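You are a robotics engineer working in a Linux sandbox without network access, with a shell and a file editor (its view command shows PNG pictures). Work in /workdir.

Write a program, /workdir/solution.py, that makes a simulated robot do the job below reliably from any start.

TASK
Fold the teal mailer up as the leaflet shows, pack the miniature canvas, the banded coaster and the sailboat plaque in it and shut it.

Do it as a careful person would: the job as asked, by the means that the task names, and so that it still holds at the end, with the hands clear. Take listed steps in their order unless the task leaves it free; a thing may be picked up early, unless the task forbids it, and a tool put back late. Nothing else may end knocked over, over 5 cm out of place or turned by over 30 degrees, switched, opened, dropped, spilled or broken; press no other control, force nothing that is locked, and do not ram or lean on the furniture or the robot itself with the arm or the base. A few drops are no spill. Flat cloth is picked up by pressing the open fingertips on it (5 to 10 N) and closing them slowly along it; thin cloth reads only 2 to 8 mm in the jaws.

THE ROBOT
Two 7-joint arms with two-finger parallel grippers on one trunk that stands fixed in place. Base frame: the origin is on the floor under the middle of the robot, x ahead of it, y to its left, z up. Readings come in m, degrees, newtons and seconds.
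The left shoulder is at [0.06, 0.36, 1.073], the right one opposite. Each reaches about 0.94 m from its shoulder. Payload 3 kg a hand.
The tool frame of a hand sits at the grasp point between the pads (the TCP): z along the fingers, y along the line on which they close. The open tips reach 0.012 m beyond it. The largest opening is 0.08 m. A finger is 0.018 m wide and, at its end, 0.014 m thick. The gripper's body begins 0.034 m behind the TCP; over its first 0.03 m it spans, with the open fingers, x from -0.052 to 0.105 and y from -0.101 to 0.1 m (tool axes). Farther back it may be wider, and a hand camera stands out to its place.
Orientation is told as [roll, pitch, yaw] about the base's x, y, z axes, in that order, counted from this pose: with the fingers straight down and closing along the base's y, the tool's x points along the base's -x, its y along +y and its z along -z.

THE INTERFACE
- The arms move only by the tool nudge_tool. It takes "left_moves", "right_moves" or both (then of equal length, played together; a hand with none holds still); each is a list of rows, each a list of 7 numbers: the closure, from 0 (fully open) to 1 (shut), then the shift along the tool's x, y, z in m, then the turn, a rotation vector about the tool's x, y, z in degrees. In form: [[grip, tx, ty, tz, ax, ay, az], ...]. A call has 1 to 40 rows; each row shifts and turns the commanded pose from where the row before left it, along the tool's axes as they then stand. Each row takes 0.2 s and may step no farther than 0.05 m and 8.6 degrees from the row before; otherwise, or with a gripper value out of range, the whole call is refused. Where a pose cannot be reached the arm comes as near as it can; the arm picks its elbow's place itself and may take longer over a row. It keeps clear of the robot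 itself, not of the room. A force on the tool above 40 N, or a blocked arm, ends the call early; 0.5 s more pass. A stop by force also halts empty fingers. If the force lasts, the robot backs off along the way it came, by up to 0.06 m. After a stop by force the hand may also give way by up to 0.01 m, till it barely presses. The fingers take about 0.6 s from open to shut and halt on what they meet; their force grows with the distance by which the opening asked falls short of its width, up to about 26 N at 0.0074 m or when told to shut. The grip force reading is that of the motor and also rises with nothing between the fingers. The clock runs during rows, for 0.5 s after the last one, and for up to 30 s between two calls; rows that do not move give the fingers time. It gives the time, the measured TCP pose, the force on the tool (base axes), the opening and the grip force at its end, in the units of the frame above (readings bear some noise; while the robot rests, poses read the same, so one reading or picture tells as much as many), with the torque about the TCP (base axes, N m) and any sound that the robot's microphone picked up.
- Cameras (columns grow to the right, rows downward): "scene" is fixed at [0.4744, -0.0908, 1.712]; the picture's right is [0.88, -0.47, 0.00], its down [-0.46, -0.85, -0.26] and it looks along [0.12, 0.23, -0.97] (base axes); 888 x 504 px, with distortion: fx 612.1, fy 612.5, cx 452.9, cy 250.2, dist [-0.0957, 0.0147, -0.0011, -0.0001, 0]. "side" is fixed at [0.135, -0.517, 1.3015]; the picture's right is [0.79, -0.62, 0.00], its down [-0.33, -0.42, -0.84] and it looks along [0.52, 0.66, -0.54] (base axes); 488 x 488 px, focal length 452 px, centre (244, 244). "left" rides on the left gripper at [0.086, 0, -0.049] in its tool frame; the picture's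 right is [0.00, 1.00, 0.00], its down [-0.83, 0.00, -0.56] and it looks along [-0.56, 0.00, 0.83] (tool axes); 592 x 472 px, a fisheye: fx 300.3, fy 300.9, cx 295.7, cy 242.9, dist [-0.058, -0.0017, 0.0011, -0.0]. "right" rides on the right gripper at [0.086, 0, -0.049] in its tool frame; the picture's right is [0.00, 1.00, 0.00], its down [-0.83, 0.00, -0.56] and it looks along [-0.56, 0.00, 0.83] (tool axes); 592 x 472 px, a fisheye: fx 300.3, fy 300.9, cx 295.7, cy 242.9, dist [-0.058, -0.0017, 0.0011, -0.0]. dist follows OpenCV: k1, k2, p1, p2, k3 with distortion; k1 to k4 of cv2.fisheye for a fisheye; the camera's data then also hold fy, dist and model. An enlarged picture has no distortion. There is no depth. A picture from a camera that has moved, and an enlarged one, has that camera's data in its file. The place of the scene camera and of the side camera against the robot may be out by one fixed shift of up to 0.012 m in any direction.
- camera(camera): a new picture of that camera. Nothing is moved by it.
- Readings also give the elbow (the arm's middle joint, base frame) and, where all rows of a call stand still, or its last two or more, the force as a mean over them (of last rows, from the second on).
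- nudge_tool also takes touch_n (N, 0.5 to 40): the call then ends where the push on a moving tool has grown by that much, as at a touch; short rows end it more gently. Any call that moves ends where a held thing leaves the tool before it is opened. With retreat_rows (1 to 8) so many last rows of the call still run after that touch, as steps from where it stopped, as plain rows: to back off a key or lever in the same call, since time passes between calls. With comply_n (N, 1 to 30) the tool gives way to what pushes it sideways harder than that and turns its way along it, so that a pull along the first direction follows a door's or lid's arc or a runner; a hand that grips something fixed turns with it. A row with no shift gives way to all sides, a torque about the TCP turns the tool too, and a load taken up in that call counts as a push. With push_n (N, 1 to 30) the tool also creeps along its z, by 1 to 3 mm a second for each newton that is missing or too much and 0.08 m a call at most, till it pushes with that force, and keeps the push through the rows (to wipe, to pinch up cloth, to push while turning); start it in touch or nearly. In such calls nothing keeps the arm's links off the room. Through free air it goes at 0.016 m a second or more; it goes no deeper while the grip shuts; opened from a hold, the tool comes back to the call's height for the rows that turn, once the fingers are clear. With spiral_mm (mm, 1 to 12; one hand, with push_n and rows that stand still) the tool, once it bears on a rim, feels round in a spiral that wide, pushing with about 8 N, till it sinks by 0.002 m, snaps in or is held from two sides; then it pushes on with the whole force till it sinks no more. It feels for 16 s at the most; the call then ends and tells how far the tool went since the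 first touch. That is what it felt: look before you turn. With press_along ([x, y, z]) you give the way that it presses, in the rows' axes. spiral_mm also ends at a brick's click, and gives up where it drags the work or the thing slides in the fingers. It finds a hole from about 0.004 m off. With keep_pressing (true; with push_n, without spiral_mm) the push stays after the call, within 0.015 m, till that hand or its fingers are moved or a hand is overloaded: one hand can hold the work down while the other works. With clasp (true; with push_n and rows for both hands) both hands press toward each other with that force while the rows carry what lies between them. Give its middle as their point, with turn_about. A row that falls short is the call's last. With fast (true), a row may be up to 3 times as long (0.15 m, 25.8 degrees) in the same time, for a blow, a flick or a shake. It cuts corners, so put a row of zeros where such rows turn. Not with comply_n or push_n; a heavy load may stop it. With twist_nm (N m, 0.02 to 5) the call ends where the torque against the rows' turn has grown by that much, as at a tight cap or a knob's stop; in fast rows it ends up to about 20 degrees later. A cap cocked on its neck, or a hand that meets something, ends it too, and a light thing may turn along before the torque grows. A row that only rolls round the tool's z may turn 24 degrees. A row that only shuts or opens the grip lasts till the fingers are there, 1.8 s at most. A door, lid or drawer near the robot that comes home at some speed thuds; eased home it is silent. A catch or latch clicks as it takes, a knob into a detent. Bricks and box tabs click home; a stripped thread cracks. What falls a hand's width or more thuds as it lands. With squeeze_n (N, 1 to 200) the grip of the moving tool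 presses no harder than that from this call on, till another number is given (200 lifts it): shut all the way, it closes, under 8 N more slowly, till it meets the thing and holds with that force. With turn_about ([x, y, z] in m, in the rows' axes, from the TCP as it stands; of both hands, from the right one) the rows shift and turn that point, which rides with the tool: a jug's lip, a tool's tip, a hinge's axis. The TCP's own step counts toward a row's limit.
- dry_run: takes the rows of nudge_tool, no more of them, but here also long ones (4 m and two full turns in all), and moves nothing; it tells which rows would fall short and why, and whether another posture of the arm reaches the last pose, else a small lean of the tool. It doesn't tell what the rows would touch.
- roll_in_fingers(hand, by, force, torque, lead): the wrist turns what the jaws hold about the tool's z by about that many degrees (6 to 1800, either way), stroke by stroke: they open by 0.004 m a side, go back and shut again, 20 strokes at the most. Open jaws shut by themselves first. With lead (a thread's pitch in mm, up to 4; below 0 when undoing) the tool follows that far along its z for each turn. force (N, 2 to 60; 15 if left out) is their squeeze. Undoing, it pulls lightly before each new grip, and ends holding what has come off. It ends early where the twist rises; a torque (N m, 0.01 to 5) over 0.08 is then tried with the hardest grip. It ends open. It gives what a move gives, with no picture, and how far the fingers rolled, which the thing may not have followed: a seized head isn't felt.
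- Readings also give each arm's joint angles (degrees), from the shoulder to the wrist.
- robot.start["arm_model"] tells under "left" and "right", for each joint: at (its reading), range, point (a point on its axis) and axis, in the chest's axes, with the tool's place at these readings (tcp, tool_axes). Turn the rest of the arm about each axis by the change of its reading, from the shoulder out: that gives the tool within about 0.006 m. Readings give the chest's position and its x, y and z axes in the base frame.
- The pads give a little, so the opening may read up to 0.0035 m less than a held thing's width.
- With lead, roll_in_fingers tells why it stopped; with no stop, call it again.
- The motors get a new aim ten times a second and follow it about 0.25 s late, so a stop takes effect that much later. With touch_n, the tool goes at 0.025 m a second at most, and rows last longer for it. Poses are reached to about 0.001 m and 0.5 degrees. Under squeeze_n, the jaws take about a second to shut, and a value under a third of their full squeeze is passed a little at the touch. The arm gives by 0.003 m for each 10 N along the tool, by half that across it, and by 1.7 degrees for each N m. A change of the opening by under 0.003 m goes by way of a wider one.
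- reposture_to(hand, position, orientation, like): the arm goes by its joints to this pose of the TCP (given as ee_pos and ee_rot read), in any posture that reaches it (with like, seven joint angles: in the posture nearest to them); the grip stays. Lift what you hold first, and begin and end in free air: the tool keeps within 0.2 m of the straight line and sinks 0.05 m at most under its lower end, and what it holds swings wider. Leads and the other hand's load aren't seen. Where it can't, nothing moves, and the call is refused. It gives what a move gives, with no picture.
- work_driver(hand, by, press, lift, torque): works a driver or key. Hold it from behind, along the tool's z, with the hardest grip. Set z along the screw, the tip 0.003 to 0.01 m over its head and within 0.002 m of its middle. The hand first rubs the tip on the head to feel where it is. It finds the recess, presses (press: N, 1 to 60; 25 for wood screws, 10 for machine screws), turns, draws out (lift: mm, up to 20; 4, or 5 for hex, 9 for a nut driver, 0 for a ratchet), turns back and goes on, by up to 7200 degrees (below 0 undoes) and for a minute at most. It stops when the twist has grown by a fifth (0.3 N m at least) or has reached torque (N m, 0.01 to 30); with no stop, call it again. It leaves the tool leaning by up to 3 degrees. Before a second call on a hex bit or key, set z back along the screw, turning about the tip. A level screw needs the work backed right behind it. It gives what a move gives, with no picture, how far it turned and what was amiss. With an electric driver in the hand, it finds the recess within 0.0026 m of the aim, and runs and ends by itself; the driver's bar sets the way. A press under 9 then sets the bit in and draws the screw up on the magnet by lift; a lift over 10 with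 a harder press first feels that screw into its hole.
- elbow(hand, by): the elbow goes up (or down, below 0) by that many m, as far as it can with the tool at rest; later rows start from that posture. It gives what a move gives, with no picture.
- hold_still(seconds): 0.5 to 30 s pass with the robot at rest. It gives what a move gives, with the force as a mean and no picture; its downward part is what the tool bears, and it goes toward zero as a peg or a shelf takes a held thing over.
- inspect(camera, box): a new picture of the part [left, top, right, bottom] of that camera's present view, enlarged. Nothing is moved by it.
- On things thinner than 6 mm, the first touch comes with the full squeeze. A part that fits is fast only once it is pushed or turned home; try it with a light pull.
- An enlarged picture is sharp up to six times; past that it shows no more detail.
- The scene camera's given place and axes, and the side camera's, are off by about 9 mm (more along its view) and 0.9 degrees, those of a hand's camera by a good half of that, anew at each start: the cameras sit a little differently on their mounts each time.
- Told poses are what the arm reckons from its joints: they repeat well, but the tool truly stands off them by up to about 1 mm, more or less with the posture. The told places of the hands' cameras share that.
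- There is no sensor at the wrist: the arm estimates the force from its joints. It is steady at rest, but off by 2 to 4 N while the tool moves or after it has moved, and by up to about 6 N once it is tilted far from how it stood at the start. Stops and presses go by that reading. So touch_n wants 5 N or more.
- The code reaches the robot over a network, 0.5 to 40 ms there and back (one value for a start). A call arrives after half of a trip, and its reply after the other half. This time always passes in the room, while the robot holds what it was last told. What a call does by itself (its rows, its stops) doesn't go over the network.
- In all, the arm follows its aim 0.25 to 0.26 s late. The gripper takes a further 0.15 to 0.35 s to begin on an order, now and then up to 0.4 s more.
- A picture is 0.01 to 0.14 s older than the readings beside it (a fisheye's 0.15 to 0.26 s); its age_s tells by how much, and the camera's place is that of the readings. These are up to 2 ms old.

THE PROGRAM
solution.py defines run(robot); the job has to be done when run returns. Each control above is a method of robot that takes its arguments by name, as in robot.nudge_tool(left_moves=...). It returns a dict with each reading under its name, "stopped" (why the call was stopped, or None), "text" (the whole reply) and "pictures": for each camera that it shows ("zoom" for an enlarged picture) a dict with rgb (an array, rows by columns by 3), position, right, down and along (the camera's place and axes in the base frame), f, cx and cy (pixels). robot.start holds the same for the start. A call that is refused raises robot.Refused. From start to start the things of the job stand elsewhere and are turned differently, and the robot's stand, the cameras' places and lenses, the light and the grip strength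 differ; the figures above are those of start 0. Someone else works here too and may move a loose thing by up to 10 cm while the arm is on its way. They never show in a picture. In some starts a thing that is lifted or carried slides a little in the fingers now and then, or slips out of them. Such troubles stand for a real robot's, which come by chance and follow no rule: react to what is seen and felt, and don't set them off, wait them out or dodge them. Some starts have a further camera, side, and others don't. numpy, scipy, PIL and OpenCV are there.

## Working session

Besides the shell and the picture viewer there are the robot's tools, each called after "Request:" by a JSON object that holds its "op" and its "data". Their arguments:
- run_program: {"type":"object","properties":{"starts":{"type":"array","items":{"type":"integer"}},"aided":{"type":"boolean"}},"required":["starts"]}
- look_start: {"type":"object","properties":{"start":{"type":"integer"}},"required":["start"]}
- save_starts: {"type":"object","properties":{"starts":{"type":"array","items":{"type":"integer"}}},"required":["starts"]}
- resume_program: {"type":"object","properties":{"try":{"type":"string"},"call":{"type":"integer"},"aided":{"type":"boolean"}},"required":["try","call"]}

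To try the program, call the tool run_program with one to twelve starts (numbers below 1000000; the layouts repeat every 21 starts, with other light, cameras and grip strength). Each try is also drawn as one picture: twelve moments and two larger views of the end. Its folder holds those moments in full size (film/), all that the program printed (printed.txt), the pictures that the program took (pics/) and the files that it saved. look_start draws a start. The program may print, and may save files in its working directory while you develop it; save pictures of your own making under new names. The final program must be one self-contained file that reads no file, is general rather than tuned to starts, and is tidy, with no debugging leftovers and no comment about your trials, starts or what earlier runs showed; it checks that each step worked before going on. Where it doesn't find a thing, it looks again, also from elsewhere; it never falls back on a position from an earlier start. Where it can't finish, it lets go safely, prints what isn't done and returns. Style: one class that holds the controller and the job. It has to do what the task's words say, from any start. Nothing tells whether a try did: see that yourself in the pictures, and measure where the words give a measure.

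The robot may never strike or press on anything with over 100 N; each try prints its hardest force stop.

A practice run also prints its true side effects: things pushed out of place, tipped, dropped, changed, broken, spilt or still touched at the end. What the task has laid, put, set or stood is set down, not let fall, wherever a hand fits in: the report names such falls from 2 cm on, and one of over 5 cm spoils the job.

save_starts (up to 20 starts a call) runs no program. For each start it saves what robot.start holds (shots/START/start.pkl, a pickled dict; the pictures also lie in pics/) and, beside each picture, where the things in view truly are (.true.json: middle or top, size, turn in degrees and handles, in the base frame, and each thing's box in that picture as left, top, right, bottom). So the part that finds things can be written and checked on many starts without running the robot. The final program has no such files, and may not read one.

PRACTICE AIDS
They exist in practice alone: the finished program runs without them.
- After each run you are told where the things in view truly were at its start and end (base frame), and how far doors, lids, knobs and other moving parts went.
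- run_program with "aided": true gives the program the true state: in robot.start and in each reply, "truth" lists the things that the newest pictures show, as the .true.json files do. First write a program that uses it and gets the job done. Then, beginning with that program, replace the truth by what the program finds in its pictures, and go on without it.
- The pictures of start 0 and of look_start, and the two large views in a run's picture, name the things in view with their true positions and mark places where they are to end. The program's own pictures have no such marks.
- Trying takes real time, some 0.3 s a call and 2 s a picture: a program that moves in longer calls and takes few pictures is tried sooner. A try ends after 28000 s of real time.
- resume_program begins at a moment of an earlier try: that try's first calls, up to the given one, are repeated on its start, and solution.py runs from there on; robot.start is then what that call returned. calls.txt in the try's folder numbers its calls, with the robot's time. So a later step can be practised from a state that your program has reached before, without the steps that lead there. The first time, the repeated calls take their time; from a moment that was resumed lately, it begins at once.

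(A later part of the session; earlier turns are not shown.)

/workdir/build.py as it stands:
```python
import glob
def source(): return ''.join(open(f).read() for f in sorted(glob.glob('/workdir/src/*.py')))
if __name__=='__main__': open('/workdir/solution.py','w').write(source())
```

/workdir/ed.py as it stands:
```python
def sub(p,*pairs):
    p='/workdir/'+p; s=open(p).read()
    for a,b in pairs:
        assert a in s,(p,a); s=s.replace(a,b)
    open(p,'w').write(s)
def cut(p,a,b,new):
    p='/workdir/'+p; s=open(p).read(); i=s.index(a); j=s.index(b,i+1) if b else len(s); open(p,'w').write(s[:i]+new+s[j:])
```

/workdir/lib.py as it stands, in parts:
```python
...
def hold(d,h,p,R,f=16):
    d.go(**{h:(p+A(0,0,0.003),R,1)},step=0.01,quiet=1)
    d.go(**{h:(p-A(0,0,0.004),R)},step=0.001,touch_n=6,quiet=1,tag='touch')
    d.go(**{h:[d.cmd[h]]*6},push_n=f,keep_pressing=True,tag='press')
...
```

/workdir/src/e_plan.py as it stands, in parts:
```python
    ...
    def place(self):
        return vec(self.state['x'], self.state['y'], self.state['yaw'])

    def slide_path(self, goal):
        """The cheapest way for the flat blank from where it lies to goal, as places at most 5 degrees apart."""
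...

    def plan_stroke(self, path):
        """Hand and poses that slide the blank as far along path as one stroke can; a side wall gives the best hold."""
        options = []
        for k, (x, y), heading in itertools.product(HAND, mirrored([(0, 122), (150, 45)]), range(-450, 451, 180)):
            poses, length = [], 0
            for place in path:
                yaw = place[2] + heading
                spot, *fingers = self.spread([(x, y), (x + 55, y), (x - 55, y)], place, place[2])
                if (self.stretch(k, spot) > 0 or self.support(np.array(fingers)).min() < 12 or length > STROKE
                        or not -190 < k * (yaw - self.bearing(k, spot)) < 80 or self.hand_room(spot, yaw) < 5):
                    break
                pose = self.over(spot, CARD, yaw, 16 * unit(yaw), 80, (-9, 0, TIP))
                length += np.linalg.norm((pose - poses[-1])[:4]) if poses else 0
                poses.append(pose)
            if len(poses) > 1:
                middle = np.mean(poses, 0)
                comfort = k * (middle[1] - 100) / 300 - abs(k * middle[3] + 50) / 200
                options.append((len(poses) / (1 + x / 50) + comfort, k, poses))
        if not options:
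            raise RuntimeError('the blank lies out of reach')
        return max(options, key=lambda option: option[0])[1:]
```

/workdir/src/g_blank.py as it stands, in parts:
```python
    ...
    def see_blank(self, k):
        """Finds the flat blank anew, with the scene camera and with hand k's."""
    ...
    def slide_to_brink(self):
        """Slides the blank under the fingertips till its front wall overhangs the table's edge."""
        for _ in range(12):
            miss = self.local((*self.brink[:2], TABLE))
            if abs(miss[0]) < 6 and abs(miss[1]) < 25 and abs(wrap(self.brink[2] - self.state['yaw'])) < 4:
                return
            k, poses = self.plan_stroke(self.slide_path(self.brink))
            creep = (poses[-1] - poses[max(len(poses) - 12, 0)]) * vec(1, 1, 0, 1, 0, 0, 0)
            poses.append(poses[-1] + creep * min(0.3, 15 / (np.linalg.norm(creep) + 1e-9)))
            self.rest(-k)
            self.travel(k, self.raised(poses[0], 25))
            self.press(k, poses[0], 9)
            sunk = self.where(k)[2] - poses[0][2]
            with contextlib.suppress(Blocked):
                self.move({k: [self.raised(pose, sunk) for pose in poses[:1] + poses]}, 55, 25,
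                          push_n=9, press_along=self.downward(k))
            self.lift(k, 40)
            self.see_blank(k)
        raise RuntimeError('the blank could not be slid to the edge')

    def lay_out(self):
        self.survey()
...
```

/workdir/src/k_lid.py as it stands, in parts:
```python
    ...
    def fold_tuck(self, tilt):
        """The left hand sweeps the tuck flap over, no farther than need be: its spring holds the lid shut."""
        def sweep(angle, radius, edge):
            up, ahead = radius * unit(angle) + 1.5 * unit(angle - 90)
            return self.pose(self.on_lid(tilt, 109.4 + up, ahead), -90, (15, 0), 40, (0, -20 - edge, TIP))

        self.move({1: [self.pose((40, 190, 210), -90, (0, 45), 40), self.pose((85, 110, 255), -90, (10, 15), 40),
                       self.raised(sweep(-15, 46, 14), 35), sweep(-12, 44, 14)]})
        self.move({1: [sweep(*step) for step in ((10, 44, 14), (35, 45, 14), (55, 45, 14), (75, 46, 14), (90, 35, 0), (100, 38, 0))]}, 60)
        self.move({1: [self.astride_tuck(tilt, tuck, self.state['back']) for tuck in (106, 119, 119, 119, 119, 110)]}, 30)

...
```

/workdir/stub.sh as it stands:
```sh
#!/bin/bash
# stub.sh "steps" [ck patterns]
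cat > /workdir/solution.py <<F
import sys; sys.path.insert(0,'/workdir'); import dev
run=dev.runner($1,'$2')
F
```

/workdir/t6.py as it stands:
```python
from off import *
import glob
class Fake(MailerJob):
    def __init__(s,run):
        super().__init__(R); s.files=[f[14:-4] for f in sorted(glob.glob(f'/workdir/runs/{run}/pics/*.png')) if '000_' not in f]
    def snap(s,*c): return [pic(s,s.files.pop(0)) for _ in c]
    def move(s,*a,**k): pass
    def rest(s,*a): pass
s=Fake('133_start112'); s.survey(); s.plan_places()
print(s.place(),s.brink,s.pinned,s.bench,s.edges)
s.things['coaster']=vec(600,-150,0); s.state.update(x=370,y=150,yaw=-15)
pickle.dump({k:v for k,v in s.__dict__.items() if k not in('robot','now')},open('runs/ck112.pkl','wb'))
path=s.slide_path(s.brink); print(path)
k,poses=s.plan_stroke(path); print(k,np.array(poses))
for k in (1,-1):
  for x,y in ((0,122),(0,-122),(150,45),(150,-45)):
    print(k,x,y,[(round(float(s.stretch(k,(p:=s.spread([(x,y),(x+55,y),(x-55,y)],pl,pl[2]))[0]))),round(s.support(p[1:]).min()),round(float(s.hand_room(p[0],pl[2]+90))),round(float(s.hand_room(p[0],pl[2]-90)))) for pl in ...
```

```bash
cd /workdir; python3 - <<'E'
from ed import sub
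sub('src/e_plan.py',
('''    def plan_stroke(self, path):
        """Hand and poses that slide the blank as far along path as one stroke can; a side wall gives the best hold."""
''','''    def plan_stroke(self, path, futile):
        """Hold (hand, x, y) and poses that slide the blank as far along path as one stroke can.

        A side wall gives the best hold. Holds listed in futile come last, and so do stubs of a longer way.
        """
'''),
('''                options.append((len(poses) / (1 + x / 50) + comfort, k, poses))
''','''                demerits = futile.count((k, x, y)) + (length < 30 and len(poses) < len(path))
                options.append((len(poses) / (1 + x / 50) + comfort - 100 * demerits, (k, x, y), poses))
'''))
sub('src/g_blank.py',
('''        for _ in range(12):
            miss''','''        futile = []
        for _ in range(12):
            miss'''),
('''            k, poses = self.plan_stroke(self.slide_path(self.brink))
''','''            hold, poses = self.plan_stroke(self.slide_path(self.brink), futile)
            k, start = hold[0], self.place()
'''),
('''            self.see_blank(k)
        raise''','''            self.see_blank(k)
            if np.linalg.norm((self.place() - start) * (1, 1, 2)) < 4:
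                futile.append(hold)
        raise'''))
sub('src/k_lid.py',
('''        self.move({1: [sweep(*step) for step in ((10, 44, 14), (35, 45, 14), (55, 45, 14), (75, 46, 14), (90, 35, 0), (100, 38, 0))]}, 60)
''','''        steps = (10, 44, 14), (35, 45, 14), (55, 45, 14), (75, 46, 14), (90, 35, 0), (100, 38, 0)
        self.move({1: [sweep(*step) for step in steps]}, 60)
'''))
E
sed -i 's/s.plan_stroke(path)/s.plan_stroke(path,[])/' t6.py; python3 t6.py | sed -n 15,30p; cat src/k_lid.py; ./stub.sh "dev.ALL[:1]" ""
```

```text
(1, 150, 45) [[ 527.8902  159.6989  757.4004 -105.       -4.1411  -15.4548   80.    ]
 [ 527.8902  159.6989  757.4004 -105.       -4.1411  -15.4548   80.    ]
 [ 527.8902  159.6989  757.4004 -105.       -4.1411  -15.4548   80.    ]
 [ 527.8902  159.6989  757.4004 -105.       -4.1411  -15.4548   80.    ]
 [ 527.8902  159.6989  757.4004 -105.       -4.1411  -15.4548   80.    ]
 [ 526.9179  170.0047  757.4004 -101.25     -3.1214  -15.6926   80.    ]
 [ 525.2735  180.2248  757.4004  -97.5      -2.0884  -15.8631   80.    ]
 [ 522.9643  190.3154  757.4004  -93.75     -1.0465  -15.9657   80.    ]
 [ 520.      200.2335  757.4004  -90.        0.      -16.       80.    ]
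 [ 520.      200.2335  757.4004  -90.        0.      -16.       80.    ]
 [ 520.      200.2335  757.4004  -90.        0.      -16.       80.    ]
 [ 519.6667  200.2335  757.4004  -90.        0.      -16.       80.    ]
 [ 519.      200.2335  757.4004  -90.        0.      -16.       80.    ]]
1 0 122 [(0, 66, 109, 67), (0, 66, 109, 67), (0, 57, 105, 59), (15, 41, 95, 52), (24, 32, 88, 52)]
1 0 -122 [(2, 3, 55, 55), (2, 3, 55, 55), (0, 10, 62, 62), (0, 25, 78, 78), (0, 32, 88, 88)]
1 150 45 [(0, 191, 122, 122), (0, 191, 122, 122), (0, 189, 123, 123), (0, 185, 128, 115), (0, 182, 131, 105)]

    # ------------------------------------------------------------------ the lid

    def tilt(self):
        """How far the lid leans over the tray."""
        return self.state['back'] + self.state['lid'] - 90

    def on_lid(self, tilt, up, ahead, y=0, back=None):
        """The point that lies up along the lid, at this tilt, and ahead of its inner face."""
        x, z = vec(56.6, 1.5) + 58 * unit(back or self.state['back']) + up * unit(90 + tilt) + ahead * unit(180 + tilt)
        return vec(x, y, z)

    def both(self, way, speed=180):
        self.move({k: way(k) for k in HAND}, speed)

    def bend_wings(self):
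        """Both hands pinch the wings and start their creases."""
        def grip(k, angle, gap=0, out=0):
            pose = self.pose(self.on_lid(tilt, 74, 0, 114 * k), -90 * k, (0, 50 * k), gap, (0, 0, out))
            pose = self.turned(pose, self.on_lid(tilt, 74, 0, 82 * k), (0, 0, angle * k))
            return self.turned(pose, self.on_lid(tilt, 74, 0), (0, -tilt, 0))

        tilt = self.tilt()
        self.both(lambda k: [grip(k, 0, 50, 70), grip(k, 0, 50)])
        self.both(lambda k: grip(k, 0))
        self.both(lambda k: [grip(k, angle) for angle in (15, 30, 42, 52)], 60)
        self.both(lambda k: [grip(k, 38), grip(k, 24)], 60)
        self.both(lambda k: [grip(k, 24, 30), grip(k, 24, 30, 45)], 60)

    def astride_lid(self, k, tilt, y, ahead, gap):
        """Hand k comes from the side, with its front pad this far ahead of the lid."""
        return self.pose(self.on_lid(tilt, 70, ahead - gap / 2, y * k), -90 * k, (0, 68 * k), gap)

    def let_go_wing(self, k, tilt):
        self.stay(k, 1.2, 76)
        self.move({k: [self.astride_lid(k, tilt, y, 62, 76) for y in (56, 130)]}, 60)

    def clamp_wings(self, tilt):
        """The front fingers sweep the wings in; both hands then clamp them flat on the lid, which sets them square."""
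        for _ in range(3):
            self.both(lambda k: [self.astride_lid(k, tilt, 150, 9, 58)] * 2)
            for step in ((130, 10, 58), (118, 25, 58), (102, 35, 58), (86, 37, 58), (71, 35, 58), (70, 27, 38)):
                self.both(lambda k: self.astride_lid(k, tilt, *step), 50)
            self.both(lambda k: [self.astride_lid(k, tilt, *step) for step in [(60, 27, 31)] * 3 + [(50, 28, 31)]], 25)
            self.both(lambda k: [self.opened(self.astride_lid(k, tilt, 50, 4.5, 6), 0)] * 8, 50)
            if all(0.004 < self.reading(k, 'opening') < 0.011 for k in HAND):
                return
            for k in HAND:
                self.let_go_wing(k, tilt)
        raise RuntimeError('a wing was not clamped on the lid')

    def astride_tuck(self, tilt, tuck, back=88):
        """The left hand's fingertips on the outside of lid and tuck flap, either side of their crease."""
        lean, down, along = 20 - 0.6 * tilt, -unit(90 + tilt), unit(90 + tilt + tuck)
        corner = self.on_lid(tilt, 109.4, 0, 0, back)[::2] - 1.5 * (down + along) / abs(np.linalg.det([down, along]))
        on_tuck, on_lid = np.linalg.solve(np.c_[along, -down], 40 * unit(180 - lean))
        x, z = corner + (on_tuck * along + on_lid * down) / 2
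        return self.pose((x, 0, z), -90, (lean, 0), 40)

    def fold_tuck(self, tilt):
        """The left hand sweeps the tuck flap over, no farther than need be: its spring holds the lid shut."""
        def sweep(angle, radius, edge):
            up, ahead = radius * unit(angle) + 1.5 * unit(angle - 90)
            return self.pose(self.on_lid(tilt, 109.4 + up, ahead), -90, (15, 0), 40, (0, -20 - edge, TIP))

        self.move({1: [self.pose((40, 190, 210), -90, (0, 45), 40), self.pose((85, 110, 255), -90, (10, 15), 40),
                       self.raised(sweep(-15, 46, 14), 35), sweep(-12, 44, 14)]})
        steps = (10, 44, 14), (35, 45, 14), (55, 45, 14), (75, 46, 14), (90, 35, 0), (100, 38, 0)
        self.move({1: [sweep(*step) for step in steps]}, 60)
        self.move({1: [self.astride_tuck(tilt, tuck, self.state['back']) for tuck in (106, 119, 119, 119, 119, 110)]}, 30)

    def watch_lid(self, *tucks):
        self.measure(['right', 'scene'], {'lid': (self.state['lid'],), 'tuck': (110, *tucks)})

    def lower_lid(self):
        """Carries lid and tuck flap down till the wings are in the tray."""
        self.watch_lid(50)
        if self.state['tuck'] < 70 and self.tilt() < 20:
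            raise RuntimeError('the tuck flap did not fold')
        reached = min(self.tilt() + 3, 40)
        self.move({1: [self.astride_tuck(tilt, 110) for tilt in (10, 20, 30, 42) if tilt > reached]}, 50)
        self.state.update(back=89, lid=42)
        self.watch_lid()

    def tuck_in(self):
        """Leads the tuck flap in behind the front wall and presses the lid home."""
        def pressing(tilt, lean):
            return self.pose(self.on_lid(tilt, 74, -1.5, 0, 88), -90, (lean, 0), 60, (0, 30, TIP))

        self.move({1: self.astride_tuck(52, 112)}, 50)
        self.state['lid'] = 52
        self.watch_lid()
        self.move({1: [self.astride_tuck(*step) for step in ((58, 114), (64, 114), (71, 108))]}, 50)
        self.move({1: [pressing(73, -8), pressing(80, 3), pressing(85, 8)]}, 30)
        self.move({1: pressing(95, 8)}, 10, touch_n=15)
        self.wait(3)
        self.lift(1, 70)

    def place_tray(self):
        """Slides the tray to where both hands can work on the lid."""
        place = self.best_place(lambda p: self.crowding(TRAY, p, 0) + self.overhang(TRAY, p, 0, 8), vec(490, 70))
        if np.linalg.norm((self.place() - place) * (1, 1, 8)) > 65:
            self.shift_tray(place)

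    def shut(self):
        self.look([1, -1], height=220)
        if all(self.state.get(('wing', k), 0) < 15 for k in HAND):
            self.bend_wings()
            self.look([1, -1], {('wing', k): (23,) for k in HAND}, height=220)
        tilt = self.tilt()
        self.clamp_wings(tilt)
        self.let_go_wing(1, tilt)
        self.state.update({('wing', 1): 93, ('wing', -1): 172})
        self.look([1], {'lid': (self.state['lid'] + 4,)}, height=220)
        tilt = self.tilt()
        self.fold_tuck(tilt)
        self.let_go_wing(-1, tilt)
        self.move({-1: self.pose((0, -240, 170), 90, (0, -35), 76)})
        self.state.update({('wing', -1): 98, 'tuck': 110})
        self.lower_lid()
        self.tuck_in()
        self.state.update({'back': 90, 'tuck': 88, ('wing', 1): 95, ('wing', -1): 95})
        self.look([1, -1], {'lid': (90, 75, 55, 30)}, 15)
        if self.tilt() < 80:
            raise RuntimeError('the lid did not stay shut')
```

```bash
cd /workdir; python3 build.py; python3 -c "import solution"; cp solution.py sol_v3.py
```

```text
(no output)
```

Request:
{"op": "run_program", "data": {"starts": [133,121,122,124,125,126,127,128,130,131,132,144]}}

```text
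start 133: the program ran to its end; ended at 694 s after 473 calls; force stops 0; side effects: none; picture: runs/134_start133/film.png
truly, at the start (base frame, m): teal mailer middle [0.395, 0.149, 0.741], turned -118.0 degrees; miniature canvas middle [0.493, -0.161, 0.748], turned -142.0 degrees; teal mailer inside top [0.398, 0.147, 0.743], turned -118.0 degrees; banded coaster middle [0.552, -0.061, 0.748], turned 154.0 degrees; sailboat plaque middle [0.366, -0.127, 0.749], turned -178.0 degrees; teal mailer right lid wing middle [0.498, -0.021, 0.741], turned to 0.0 degrees (shut 90.0, open 0.0); teal mailer left back ear middle [0.522, 0.212, 0.741], turned to 0.0 degrees (shut 90.0, open 0.0); teal mailer left lid wing middle [0.594, 0.162, 0.741], turned to 0.0 degrees (shut 90.0, open 0.0); teal mailer right back ear middle [0.416, 0.008, 0.741], turned to 0.0 degrees (shut 90.0, open 0.0); teal mailer left inner wall middle [0.481, 0.315, 0.741], turned to 0.0 degrees (shut 90.0, open 0.0); teal mailer left wall top middle [0.466, 0.286, 0.741], turned to 0.0 degrees (shut 90.0, open 0.0); teal mailer left outer wall middle [0.451, 0.258, 0.741], turned to -0.0 degrees (shut 90.0, open 0.0); teal mailer right inner wall middle [0.308, -0.016, 0.741], turned to 0.0 degrees (shut 90.0, open 0.0); mailer leaflet middle [0.842, 0.134, 0.873], turned -91.0 degrees; teal mailer right wall top middle [0.323, 0.012, 0.741], turned to 0.0 degrees (shut 90.0, open 0.0); teal mailer tuck flap middle [0.616, 0.034, 0.741], turned to -0.0 degrees (shut 90.0, open 0.0)
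truly, at the end (base frame, m): teal mailer middle [0.499, 0.093, 0.741], turned -87.0 degrees; miniature canvas middle [0.499, 0.132, 0.751], turned -175.0 degrees; teal mailer inside top [0.503, 0.093, 0.743], turned -87.0 degrees; banded coaster middle [0.524, 0.053, 0.751], turned 154.0 degrees; sailboat plaque middle [0.477, 0.059, 0.752], turned 93.0 degrees; holed disc middle [0.535, 0.459, 0.75], turned -90.0 degrees; brush carousel leaflet middle [0.799, 0.612, 0.873], turned -90.0 degrees; cast iron foot middle [0.515, 0.612, 0.819], turned -90.0 degrees; spacer tube middle [0.37, 0.538, 0.787], turned -90.0 degrees; top knob middle [0.37, 0.464, 0.76], turned -90.0 degrees; teal mailer left wall top middle [0.495, 0.183, 0.8], turned to 85.7 degrees (shut 90.0, open 0.0); teal mailer left back ear middle [0.526, 0.185, 0.769], turned to 89.5 degrees (shut 90.0, open 0.0); ball ring middle [0.37, 0.612, 0.76], turned -90.0 degrees; teal mailer left outer wall middle [0.495, 0.187, 0.771], turned to 89.5 degrees (shut 90.0, open 0.0); teal mailer left inner wall middle [0.495, 0.179, 0.772], turned to 93.6 degrees (shut 90.0, open 0.0); teal mailer left lid wing middle [0.496, 0.174, 0.776], turned to 93.1 degrees (shut 90.0, open 0.0)
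truly, parts that move: teal mailer right lid wing turns from 90 (shut) to 0 (open) degrees: 0 at the start, -5.9 to 172 on the way, 103.2 at the end; teal mailer left back ear turns from 90 (shut) to 0 (open) degrees: 0 at the start, -0.2 to 132 on the way, 89.5 at the end; teal mailer left lid wing turns from 90 (shut) to 0 (open) degrees: 0 at the start, -0.1 to 172 on the way, 93.1 at the end; teal mailer right back ear turns from 90 (shut) to 0 (open) degrees: 0 at the start, 0 to 132.2 on the way, 89.5 at the end; teal mailer left inner wall turns from 90 (shut) to 0 (open) degrees: 0 at the start, 0 to 111 on the way, 93.6 at the end; teal mailer left wall top turns from 90 (shut) to 0 (open) degrees: 0 at the start, -0.6 to 95.6 on the way, 85.7 at the end; teal mailer left outer wall turns from 90 (shut) to 0 (open) degrees: -0 at the start, -2 to 90.4 on the way, 89.5 at the end; teal mailer right inner wall turns from 90 (shut) to 0 (open) degrees: 0 at the start, -0.3 to 124.3 on the way, 97.5 at the end
The mailer is folded, packed and shut.

start 121: the program ran to its end; ended at 801 s after 524 calls; force stops 0; side effects: none; picture: runs/134_start121/film.png
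truly, at the start (base frame, m): teal mailer middle [0.505, 0.123, 0.741], turned 40.0 degrees; miniature canvas middle [0.73, 0.046, 0.748], turned 128.0 degrees; teal mailer inside top [0.502, 0.126, 0.743], turned 40.0 degrees; banded coaster middle [0.589, -0.121, 0.748], turned 90.0 degrees; sailboat plaque middle [0.608, -0.039, 0.749], turned 149.0 degrees; teal mailer right back ear middle [0.538, 0.261, 0.741], turned to 0.0 degrees (shut 90.0, open 0.0); teal mailer right lid wing middle [0.474, 0.32, 0.741], turned to 0.0 degrees (shut 90.0, open 0.0); teal mailer right inner wall middle [0.647, 0.243, 0.741], turned to 0.0 degrees (shut 90.0, open 0.0); teal mailer right wall top middle [0.623, 0.223, 0.741], turned to 0.0 degrees (shut 90.0, open 0.0); holed disc middle [0.585, 0.509, 0.75], turned -90.0 degrees; teal mailer right outer wall middle [0.598, 0.202, 0.741], turned to -0.0 degrees (shut 90.0, open 0.0); teal mailer left front ear middle [0.471, -0.015, 0.741], turned to -0.0 degrees (shut 90.0, open 0.0); top knob middle [0.42, 0.514, 0.76], turned -90.0 degrees; teal mailer lid middle [0.396, 0.253, 0.741], turned to -0.0 degrees (shut 90.0, open 0.0); teal mailer back wall middle [0.45, 0.189, 0.741], turned to -0.0 degrees (shut 90.0, open 0.0); spacer tube middle [0.42, 0.588, 0.787], turned -90.0 degrees
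truly, at the end (base frame, m): teal mailer middle [0.504, 0.078, 0.741], turned -94.0 degrees; miniature canvas middle [0.501, 0.116, 0.751], turned 177.0 degrees; teal mailer inside top [0.508, 0.077, 0.743], turned -94.0 degrees; banded coaster middle [0.52, 0.034, 0.751], turned 93.0 degrees; sailboat plaque middle [0.469, 0.046, 0.752], turned 85.0 degrees; holed disc middle [0.585, 0.509, 0.75], turned -90.0 degrees; spacer tube middle [0.42, 0.588, 0.787], turned -90.0 degrees; top knob middle [0.42, 0.514, 0.76], turned -90.0 degrees; cast iron foot middle [0.565, 0.662, 0.819], turned -90.0 degrees; brush carousel leaflet middle [0.848, 0.662, 0.873], turned -90.0 degrees; ball ring middle [0.42, 0.662, 0.76], turned -90.0 degrees; teal mailer left wall top middle [0.509, 0.168, 0.8], turned to 87.7 degrees (shut 90.0, open 0.0); peg board middle [0.42, 0.662, 0.753], turned -90.0 degrees; teal mailer left back ear middle [0.54, 0.166, 0.769], turned to 89.5 degrees (shut 90.0, open 0.0); teal mailer left outer wall middle [0.51, 0.171, 0.771], turned to 89.5 degrees (shut 90.0, open 0.0); teal mailer left inner wall middle [0.509, 0.164, 0.771], turned to 91.5 degrees (shut 90.0, open 0.0)
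truly, parts that move: teal mailer right back ear turns from 90 (shut) to 0 (open) degrees: 0 at the start, 0 to 131.6 on the way, 89.5 at the end; teal mailer right lid wing turns from 90 (shut) to 0 (open) degrees: 0 at the start, -1.7 to 172 on the way, 103.2 at the end; teal mailer right inner wall turns from 90 (shut) to 0 (open) degrees: 0 at the start, -0.7 to 124.8 on the way, 96.9 at the end; teal mailer right wall top turns from 90 (shut) to 0 (open) degrees: 0 at the start, -0.4 to 84.5 on the way, 82.4 at the end; teal mailer right outer wall turns from 90 (shut) to 0 (open) degrees: -0 at the start, -2 to 90.5 on the way, 89.6 at the end; teal mailer left front ear turns from 90 (shut) to 0 (open) degrees: -0 at the start, -18.7 to 133.9 on the way, 89.5 at the end; teal mailer lid turns from 90 (shut) to 0 (open) degrees: -0 at the start, -7 to 91.3 on the way, 91.3 at the end; teal mailer back wall turns from 90 (shut) to 0 (open) degrees: -0 at the start, -0 to 91.5 on the way, 91.2 at the end
The mailer is folded, packed and shut.

start 122: the program ran to its end; ended at 674 s after 467 calls; force stops 0; side effects: none; picture: runs/134_start122/film.png
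truly, at the start (base frame, m): teal mailer middle [0.418, 0.178, 0.741], turned -72.0 degrees; miniature canvas middle [0.662, -0.077, 0.748], turned -132.0 degrees; teal mailer inside top [0.422, 0.179, 0.743], turned -72.0 degrees; banded coaster middle [0.352, -0.106, 0.748], turned -166.0 degrees; sailboat plaque middle [0.582, -0.179, 0.749], turned 67.0 degrees; teal mailer lid middle [0.579, 0.232, 0.741], turned to -0.0 degrees (shut 90.0, open 0.0); teal mailer left lid wing middle [0.547, 0.33, 0.741], turned to 0.0 degrees (shut 90.0, open 0.0); teal mailer back wall middle [0.499, 0.205, 0.741], turned to -0.0 degrees (shut 90.0, open 0.0); teal mailer tuck flap middle [0.655, 0.257, 0.741], turned to -0.0 degrees (shut 90.0, open 0.0); teal mailer left back ear middle [0.462, 0.314, 0.741], turned to 0.0 degrees (shut 90.0, open 0.0); teal mailer right lid wing middle [0.612, 0.134, 0.741], turned to 0.0 degrees (shut 90.0, open 0.0); teal mailer right back ear middle [0.534, 0.096, 0.741], turned to 0.0 degrees (shut 90.0, open 0.0); teal mailer left outer wall middle [0.379, 0.294, 0.741], turned to -0.0 degrees (shut 90.0, open 0.0); holed disc middle [0.535, 0.459, 0.75], turned -90.0 degrees; teal mailer left wall top middle [0.369, 0.325, 0.741], turned to 0.0 degrees (shut 90.0, open 0.0); teal mailer right outer wall middle [0.457, 0.062, 0.741], turned to -0.0 degrees (shut 90.0, open 0.0)
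truly, at the end (base frame, m): teal mailer middle [0.49, 0.081, 0.741], turned -93.0 degrees; miniature canvas middle [0.495, 0.118, 0.751], turned 178.0 degrees; banded coaster middle [0.513, 0.038, 0.751], turned -175.0 degrees; sailboat plaque middle [0.465, 0.05, 0.752], turned 88.0 degrees; holed disc middle [0.535, 0.459, 0.75], turned -90.0 degrees; brush carousel leaflet middle [0.798, 0.612, 0.873], turned -90.0 degrees; cast iron foot middle [0.515, 0.612, 0.819], turned -90.0 degrees; spacer tube middle [0.37, 0.538, 0.787], turned -90.0 degrees; top knob middle [0.37, 0.464, 0.76], turned -90.0 degrees; teal mailer left wall top middle [0.495, 0.171, 0.8], turned to 84.3 degrees (shut 90.0, open 0.0); ball ring middle [0.37, 0.612, 0.76], turned -90.0 degrees; peg board middle [0.37, 0.612, 0.753], turned -90.0 degrees; teal mailer left back ear middle [0.525, 0.169, 0.769], turned to 89.5 degrees (shut 90.0, open 0.0); teal mailer left outer wall middle [0.495, 0.174, 0.771], turned to 89.5 degrees (shut 90.0, open 0.0); teal mailer left inner wall middle [0.494, 0.167, 0.772], turned to 95.0 degrees (shut 90.0, open 0.0); teal mailer left lid wing middle [0.494, 0.162, 0.776], turned to 92.4 degrees (shut 90.0, open 0.0)
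truly, parts that move: teal mailer lid turns from 90 (shut) to 0 (open) degrees: -0 at the start, -0 to 91.2 on the way, 91.2 at the end; teal mailer left lid wing turns from 90 (shut) to 0 (open) degrees: 0 at the start, 0 to 172 on the way, 92.4 at the end; teal mailer back wall turns from 90 (shut) to 0 (open) degrees: -0 at the start, -0 to 91.5 on the way, 91.2 at the end; teal mailer tuck flap turns from 90 (shut) to 0 (open) degrees: -0 at the start, -0 to 113.9 on the way, 88.4 at the end; teal mailer left back ear turns from 90 (shut) to 0 (open) degrees: 0 at the start, -0.1 to 134.1 on the way, 89.5 at the end; teal mailer right lid wing turns from 90 (shut) to 0 (open) degrees: 0 at the start, -6.2 to 172 on the way, 103.2 at the end; teal mailer right back ear turns from 90 (shut) to 0 (open) degrees: 0 at the start, 0 to 130.5 on the way, 89.5 at the end; teal mailer left outer wall turns from 90 (shut) to 0 (open) degrees: -0 at the start, -2 to 90.4 on the way, 89.5 at the end
The mailer is folded, packed and shut.

start 124: the program ran to its end; ended at 614 s after 423 calls; force stops 0; side effects: none; picture: runs/134_start124/film.png
truly, at the start (base frame, m): teal mailer middle [0.595, 0.129, 0.741], turned -115.0 degrees; miniature canvas middle [0.733, -0.147, 0.748], turned -53.0 degrees; teal mailer inside top [0.599, 0.127, 0.743], turned -115.0 degrees; banded coaster middle [0.636, -0.167, 0.748], turned -79.0 degrees; sailboat plaque middle [0.547, -0.138, 0.749], turned 7.0 degrees; teal mailer front wall middle [0.518, 0.165, 0.741], turned to 0.0 degrees (shut 90.0, open 0.0); teal mailer left front ear middle [0.567, 0.268, 0.741], turned to -0.0 degrees (shut 90.0, open 0.0); teal mailer left outer wall middle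 [0.647, 0.24, 0.741], turned to -0.0 degrees (shut 90.0, open 0.0); teal mailer left wall top middle [0.661, 0.269, 0.741], turned to 0.0 degrees (shut 90.0, open 0.0); teal mailer right front ear middle [0.471, 0.06, 0.741], turned to -0.0 degrees (shut 90.0, open 0.0); teal mailer left inner wall middle [0.674, 0.298, 0.741], turned to 0.0 degrees (shut 90.0, open 0.0); teal mailer back wall middle [0.673, 0.093, 0.741], turned to -0.0 degrees (shut 90.0, open 0.0); teal mailer right outer wall middle [0.544, 0.018, 0.741], turned to -0.0 degrees (shut 90.0, open 0.0); teal mailer left back ear middle [0.72, 0.197, 0.741], turned to 0.0 degrees (shut 90.0, open 0.0); teal mailer right wall top middle [0.53, -0.012, 0.741], turned to 0.0 degrees (shut 90.0, open 0.0); teal mailer right back ear middle [0.623, -0.011, 0.741], turned to 0.0 degrees (shut 90.0, open 0.0)
truly, at the end (base frame, m): teal mailer middle [0.574, 0.13, 0.741], turned -94.0 degrees; miniature canvas middle [0.574, 0.163, 0.751], turned -2.0 degrees; teal mailer inside top [0.578, 0.13, 0.743], turned -94.0 degrees; banded coaster middle [0.595, 0.085, 0.751], turned -87.0 degrees; sailboat plaque middle [0.547, 0.098, 0.752], turned -95.0 degrees; spacer tube middle [0.57, 0.538, 0.787], turned -90.0 degrees; top knob middle [0.57, 0.464, 0.76], turned -90.0 degrees; ball ring middle [0.57, 0.612, 0.76], turned -90.0 degrees; holed disc middle [0.735, 0.459, 0.75], turned -90.0 degrees; peg board middle [0.57, 0.612, 0.753], turned -90.0 degrees; cast iron foot middle [0.715, 0.612, 0.819], turned -90.0 degrees; teal mailer left wall top middle [0.581, 0.22, 0.8], turned to 87.2 degrees (shut 90.0, open 0.0); bearing washer middle [0.57, 0.686, 0.759], turned -90.0 degrees; teal mailer left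 outer wall middle [0.581, 0.223, 0.771], turned to 89.5 degrees (shut 90.0, open 0.0); teal mailer left back ear middle [0.611, 0.218, 0.769], turned to 89.5 degrees (shut 90.0, open 0.0); teal mailer left inner wall middle [0.58, 0.216, 0.771], turned to 92.0 degrees (shut 90.0, open 0.0)
truly, parts that move: teal mailer front wall turns from 90 (shut) to 0 (open) degrees: 0 at the start, -36.1 to 145.1 on the way, 89.1 at the end; teal mailer left front ear turns from 90 (shut) to 0 (open) degrees: -0 at the start, -18.9 to 133.7 on the way, 89.5 at the end; teal mailer left outer wall turns from 90 (shut) to 0 (open) degrees: -0 at the start, -1.1 to 90.4 on the way, 89.5 at the end; teal mailer left wall top turns from 90 (shut) to 0 (open) degrees: 0 at the start, -1.8 to 97.7 on the way, 87.2 at the end; teal mailer right front ear turns from 90 (shut) to 0 (open) degrees: -0 at the start, -18.9 to 134.9 on the way, 89.5 at the end; teal mailer left inner wall turns from 90 (shut) to 0 (open) degrees: 0 at the start, -1.2 to 112.7 on the way, 92 at the end; teal mailer back wall turns from 90 (shut) to 0 (open) degrees: -0 at the start, -0 to 91.5 on the way, 91.2 at the end; teal mailer right outer wall turns from 90 (shut) to 0 (open) degrees: -0 at the start, -1.9 to 90.5 on the way, 89.6 at the end
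The mailer is folded, packed and shut.

start 125: the program ran to its end; ended at 692 s after 472 calls; force stops 0; side effects: none; picture: runs/134_start125/film.png
truly, at the start (base frame, m): teal mailer middle [0.386, 0.165, 0.741], turned -75.0 degrees; miniature canvas middle [0.47, -0.143, 0.748], turned -87.0 degrees; teal mailer inside top [0.39, 0.166, 0.743], turned -75.0 degrees; banded coaster middle [0.597, -0.092, 0.748], turned 160.0 degrees; sailboat plaque middle [0.362, -0.129, 0.749], turned -160.0 degrees; teal mailer tuck flap middle [0.628, 0.229, 0.741], turned to -0.0 degrees (shut 90.0, open 0.0); teal mailer lid middle [0.55, 0.208, 0.741], turned to -0.0 degrees (shut 90.0, open 0.0); teal mailer left lid wing middle [0.525, 0.308, 0.741], turned to 0.0 degrees (shut 90.0, open 0.0); teal mailer back wall middle [0.469, 0.187, 0.741], turned to -0.0 degrees (shut 90.0, open 0.0); teal mailer left back ear middle [0.438, 0.298, 0.741], turned to 0.0 degrees (shut 90.0, open 0.0); teal mailer right lid wing middle [0.578, 0.109, 0.741], turned to 0.0 degrees (shut 90.0, open 0.0); holed disc middle [0.535, 0.459, 0.75], turned -90.0 degrees; teal mailer right inner wall middle [0.434, -0.015, 0.741], turned to 0.0 degrees (shut 90.0, open 0.0); teal mailer right back ear middle [0.497, 0.076, 0.741], turned to 0.0 degrees (shut 90.0, open 0.0); teal mailer left outer wall middle [0.355, 0.283, 0.741], turned to -0.0 degrees (shut 90.0, open 0.0); mailer leaflet middle [0.848, 0.094, 0.873], turned -95.0 degrees
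truly, at the end (base frame, m): teal mailer middle [0.486, 0.132, 0.741], turned -93.0 degrees; miniature canvas middle [0.488, 0.17, 0.751], turned -179.0 degrees; teal mailer inside top [0.49, 0.132, 0.743], turned -93.0 degrees; banded coaster middle [0.508, 0.095, 0.751], turned 152.0 degrees; sailboat plaque middle [0.461, 0.102, 0.752], turned -92.0 degrees; holed disc middle [0.535, 0.459, 0.75], turned -90.0 degrees; brush carousel leaflet middle [0.799, 0.612, 0.873], turned -90.0 degrees; cast iron foot middle [0.515, 0.612, 0.819], turned -90.0 degrees; spacer tube middle [0.37, 0.538, 0.787], turned -90.0 degrees; teal mailer left wall top middle [0.49, 0.222, 0.8], turned to 85.3 degrees (shut 90.0, open 0.0); top knob middle [0.37, 0.464, 0.76], turned -90.0 degrees; teal mailer left back ear middle [0.521, 0.22, 0.769], turned to 89.5 degrees (shut 90.0, open 0.0); teal mailer left outer wall middle [0.49, 0.225, 0.771], turned to 89.5 degrees (shut 90.0, open 0.0); teal mailer left inner wall middle [0.49, 0.218, 0.772], turned to 93.9 degrees (shut 90.0, open 0.0); teal mailer left lid wing middle [0.491, 0.212, 0.776], turned to 94.1 degrees (shut 90.0, open 0.0); teal mailer left front ear middle [0.458, 0.223, 0.77], turned to 89.5 degrees (shut 90.0, open 0.0)
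truly, parts that move: teal mailer tuck flap turns from 90 (shut) to 0 (open) degrees: -0 at the start, -0 to 112.8 on the way, 86.9 at the end; teal mailer lid turns from 90 (shut) to 0 (open) degrees: -0 at the start, -0 to 92.5 on the way, 92.5 at the end; teal mailer left lid wing turns from 90 (shut) to 0 (open) degrees: 0 at the start, 0 to 172 on the way, 94.1 at the end; teal mailer back wall turns from 90 (shut) to 0 (open) degrees: -0 at the start, -0 to 91.5 on the way, 89.9 at the end; teal mailer left back ear turns from 90 (shut) to 0 (open) degrees: 0 at the start, -0.2 to 131.6 on the way, 89.5 at the end; teal mailer right lid wing turns from 90 (shut) to 0 (open) degrees: 0 at the start, -6.2 to 172 on the way, 103.2 at the end; teal mailer right inner wall turns from 90 (shut) to 0 (open) degrees: 0 at the start, 0 to 124.5 on the way, 95.6 at the end; teal mailer right back ear turns from 90 (shut) to 0 (open) degrees: 0 at the start, 0 to 130.5 on the way, 89.5 at the end
The mailer is folded, packed and shut.

start 126: the program ran to its end; ended at 579 s after 383 calls; force stops 0; side effects: none; picture: runs/134_start126/film.png
truly, at the start (base frame, m): teal mailer middle [0.53, 0.16, 0.741], turned -85.0 degrees; miniature canvas middle [0.781, -0.11, 0.748], turned -43.0 degrees; teal mailer inside top [0.534, 0.16, 0.743], turned -85.0 degrees; banded coaster middle [0.53, -0.142, 0.748], turned 116.0 degrees; sailboat plaque middle [0.678, -0.086, 0.749], turned -98.0 degrees; teal mailer right inner wall middle [0.546, -0.026, 0.741], turned to 0.0 degrees (shut 90.0, open 0.0); teal mailer right wall top middle [0.543, 0.006, 0.741], turned to 0.0 degrees (shut 90.0, open 0.0); teal mailer left back ear middle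 [0.604, 0.282, 0.741], turned to 0.0 degrees (shut 90.0, open 0.0); teal mailer back wall middle [0.616, 0.167, 0.741], turned to -0.0 degrees (shut 90.0, open 0.0); teal mailer right front ear middle [0.456, 0.039, 0.741], turned to -0.0 degrees (shut 90.0, open 0.0); teal mailer right outer wall middle [0.54, 0.038, 0.741], turned to -0.0 degrees (shut 90.0, open 0.0); teal mailer left lid wing middle [0.691, 0.277, 0.741], turned to 0.0 degrees (shut 90.0, open 0.0); teal mailer lid middle [0.699, 0.174, 0.741], turned to -0.0 degrees (shut 90.0, open 0.0); teal mailer left outer wall middle [0.52, 0.282, 0.741], turned to -0.0 degrees (shut 90.0, open 0.0); teal mailer left wall top middle [0.517, 0.314, 0.741], turned to 0.0 degrees (shut 90.0, open 0.0); teal mailer tuck flap middle [0.779, 0.181, 0.741], turned to -0.0 degrees (shut 90.0, open 0.0)
truly, at the end (base frame, m): teal mailer middle [0.539, 0.149, 0.741], turned -90.0 degrees; miniature canvas middle [0.807, -0.044, 0.748], turned -41.0 degrees; teal mailer inside top [0.543, 0.149, 0.743], turned -90.0 degrees; banded coaster middle [0.563, 0.116, 0.751], turned 116.0 degrees; sailboat plaque middle [0.514, 0.12, 0.752], turned -89.0 degrees; teal mailer left lid wing middle [0.602, 0.252, 0.855], turned to -0.1 degrees (shut 90.0, open 0.0); holed disc middle [0.635, 0.459, 0.75], turned -90.0 degrees; spacer tube middle [0.47, 0.538, 0.787], turned -90.0 degrees; top knob middle [0.47, 0.464, 0.76], turned -90.0 degrees; cast iron foot middle [0.615, 0.612, 0.819], turned -90.0 degrees; teal mailer tuck flap middle [0.604, 0.149, 0.934], turned to 0.1 degrees (shut 90.0, open 0.0); teal mailer left wall top middle [0.538, 0.239, 0.8], turned to 86.6 degrees (shut 90.0, open 0.0); ball ring middle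 [0.47, 0.612, 0.76], turned -90.0 degrees; teal mailer left back ear middle [0.573, 0.239, 0.771], turned to 89.4 degrees (shut 90.0, open 0.0); teal mailer left outer wall middle [0.538, 0.242, 0.771], turned to 89.5 degrees (shut 90.0, open 0.0); teal mailer left inner wall middle [0.538, 0.235, 0.771], turned to 92.7 degrees (shut 90.0, open 0.0)
truly, parts that move: teal mailer right inner wall turns from 90 (shut) to 0 (open) degrees: 0 at the start, -0.1 to 124.1 on the way, 99.2 at the end; teal mailer right wall top turns from 90 (shut) to 0 (open) degrees: 0 at the start, -0.4 to 80.9 on the way, 79.9 at the end; teal mailer left back ear turns from 90 (shut) to 0 (open) degrees: 0 at the start, -0.1 to 132.2 on the way, 89.4 at the end; teal mailer back wall turns from 90 (shut) to 0 (open) degrees: -0 at the start, -0 to 91.5 on the way, 84.6 at the end; teal mailer right front ear turns from 90 (shut) to 0 (open) degrees: -0 at the start, -12.9 to 133.1 on the way, 89.5 at the end; teal mailer right outer wall turns from 90 (shut) to 0 (open) degrees: -0 at the start, -1.9 to 90.5 on the way, 89.6 at the end; teal mailer left lid wing turns from 90 (shut) to 0 (open) degrees: 0 at the start, -0.1 to 0.2 on the way, -0.1 at the end; teal mailer lid turns from 90 (shut) to 0 (open) degrees: -0 at the start, -0 to 3.8 on the way, 3.8 at the end
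Trying again: a pose was out of reach.
Trying again: a pose was out of reach.
Stopped: a pose was out of reach. Not done: pack the things, place the tray, shut the lid.

start 127: the program ran to its end; ended at 676 s after 461 calls; force stops 0; side effects: none; picture: runs/134_start127/film.png
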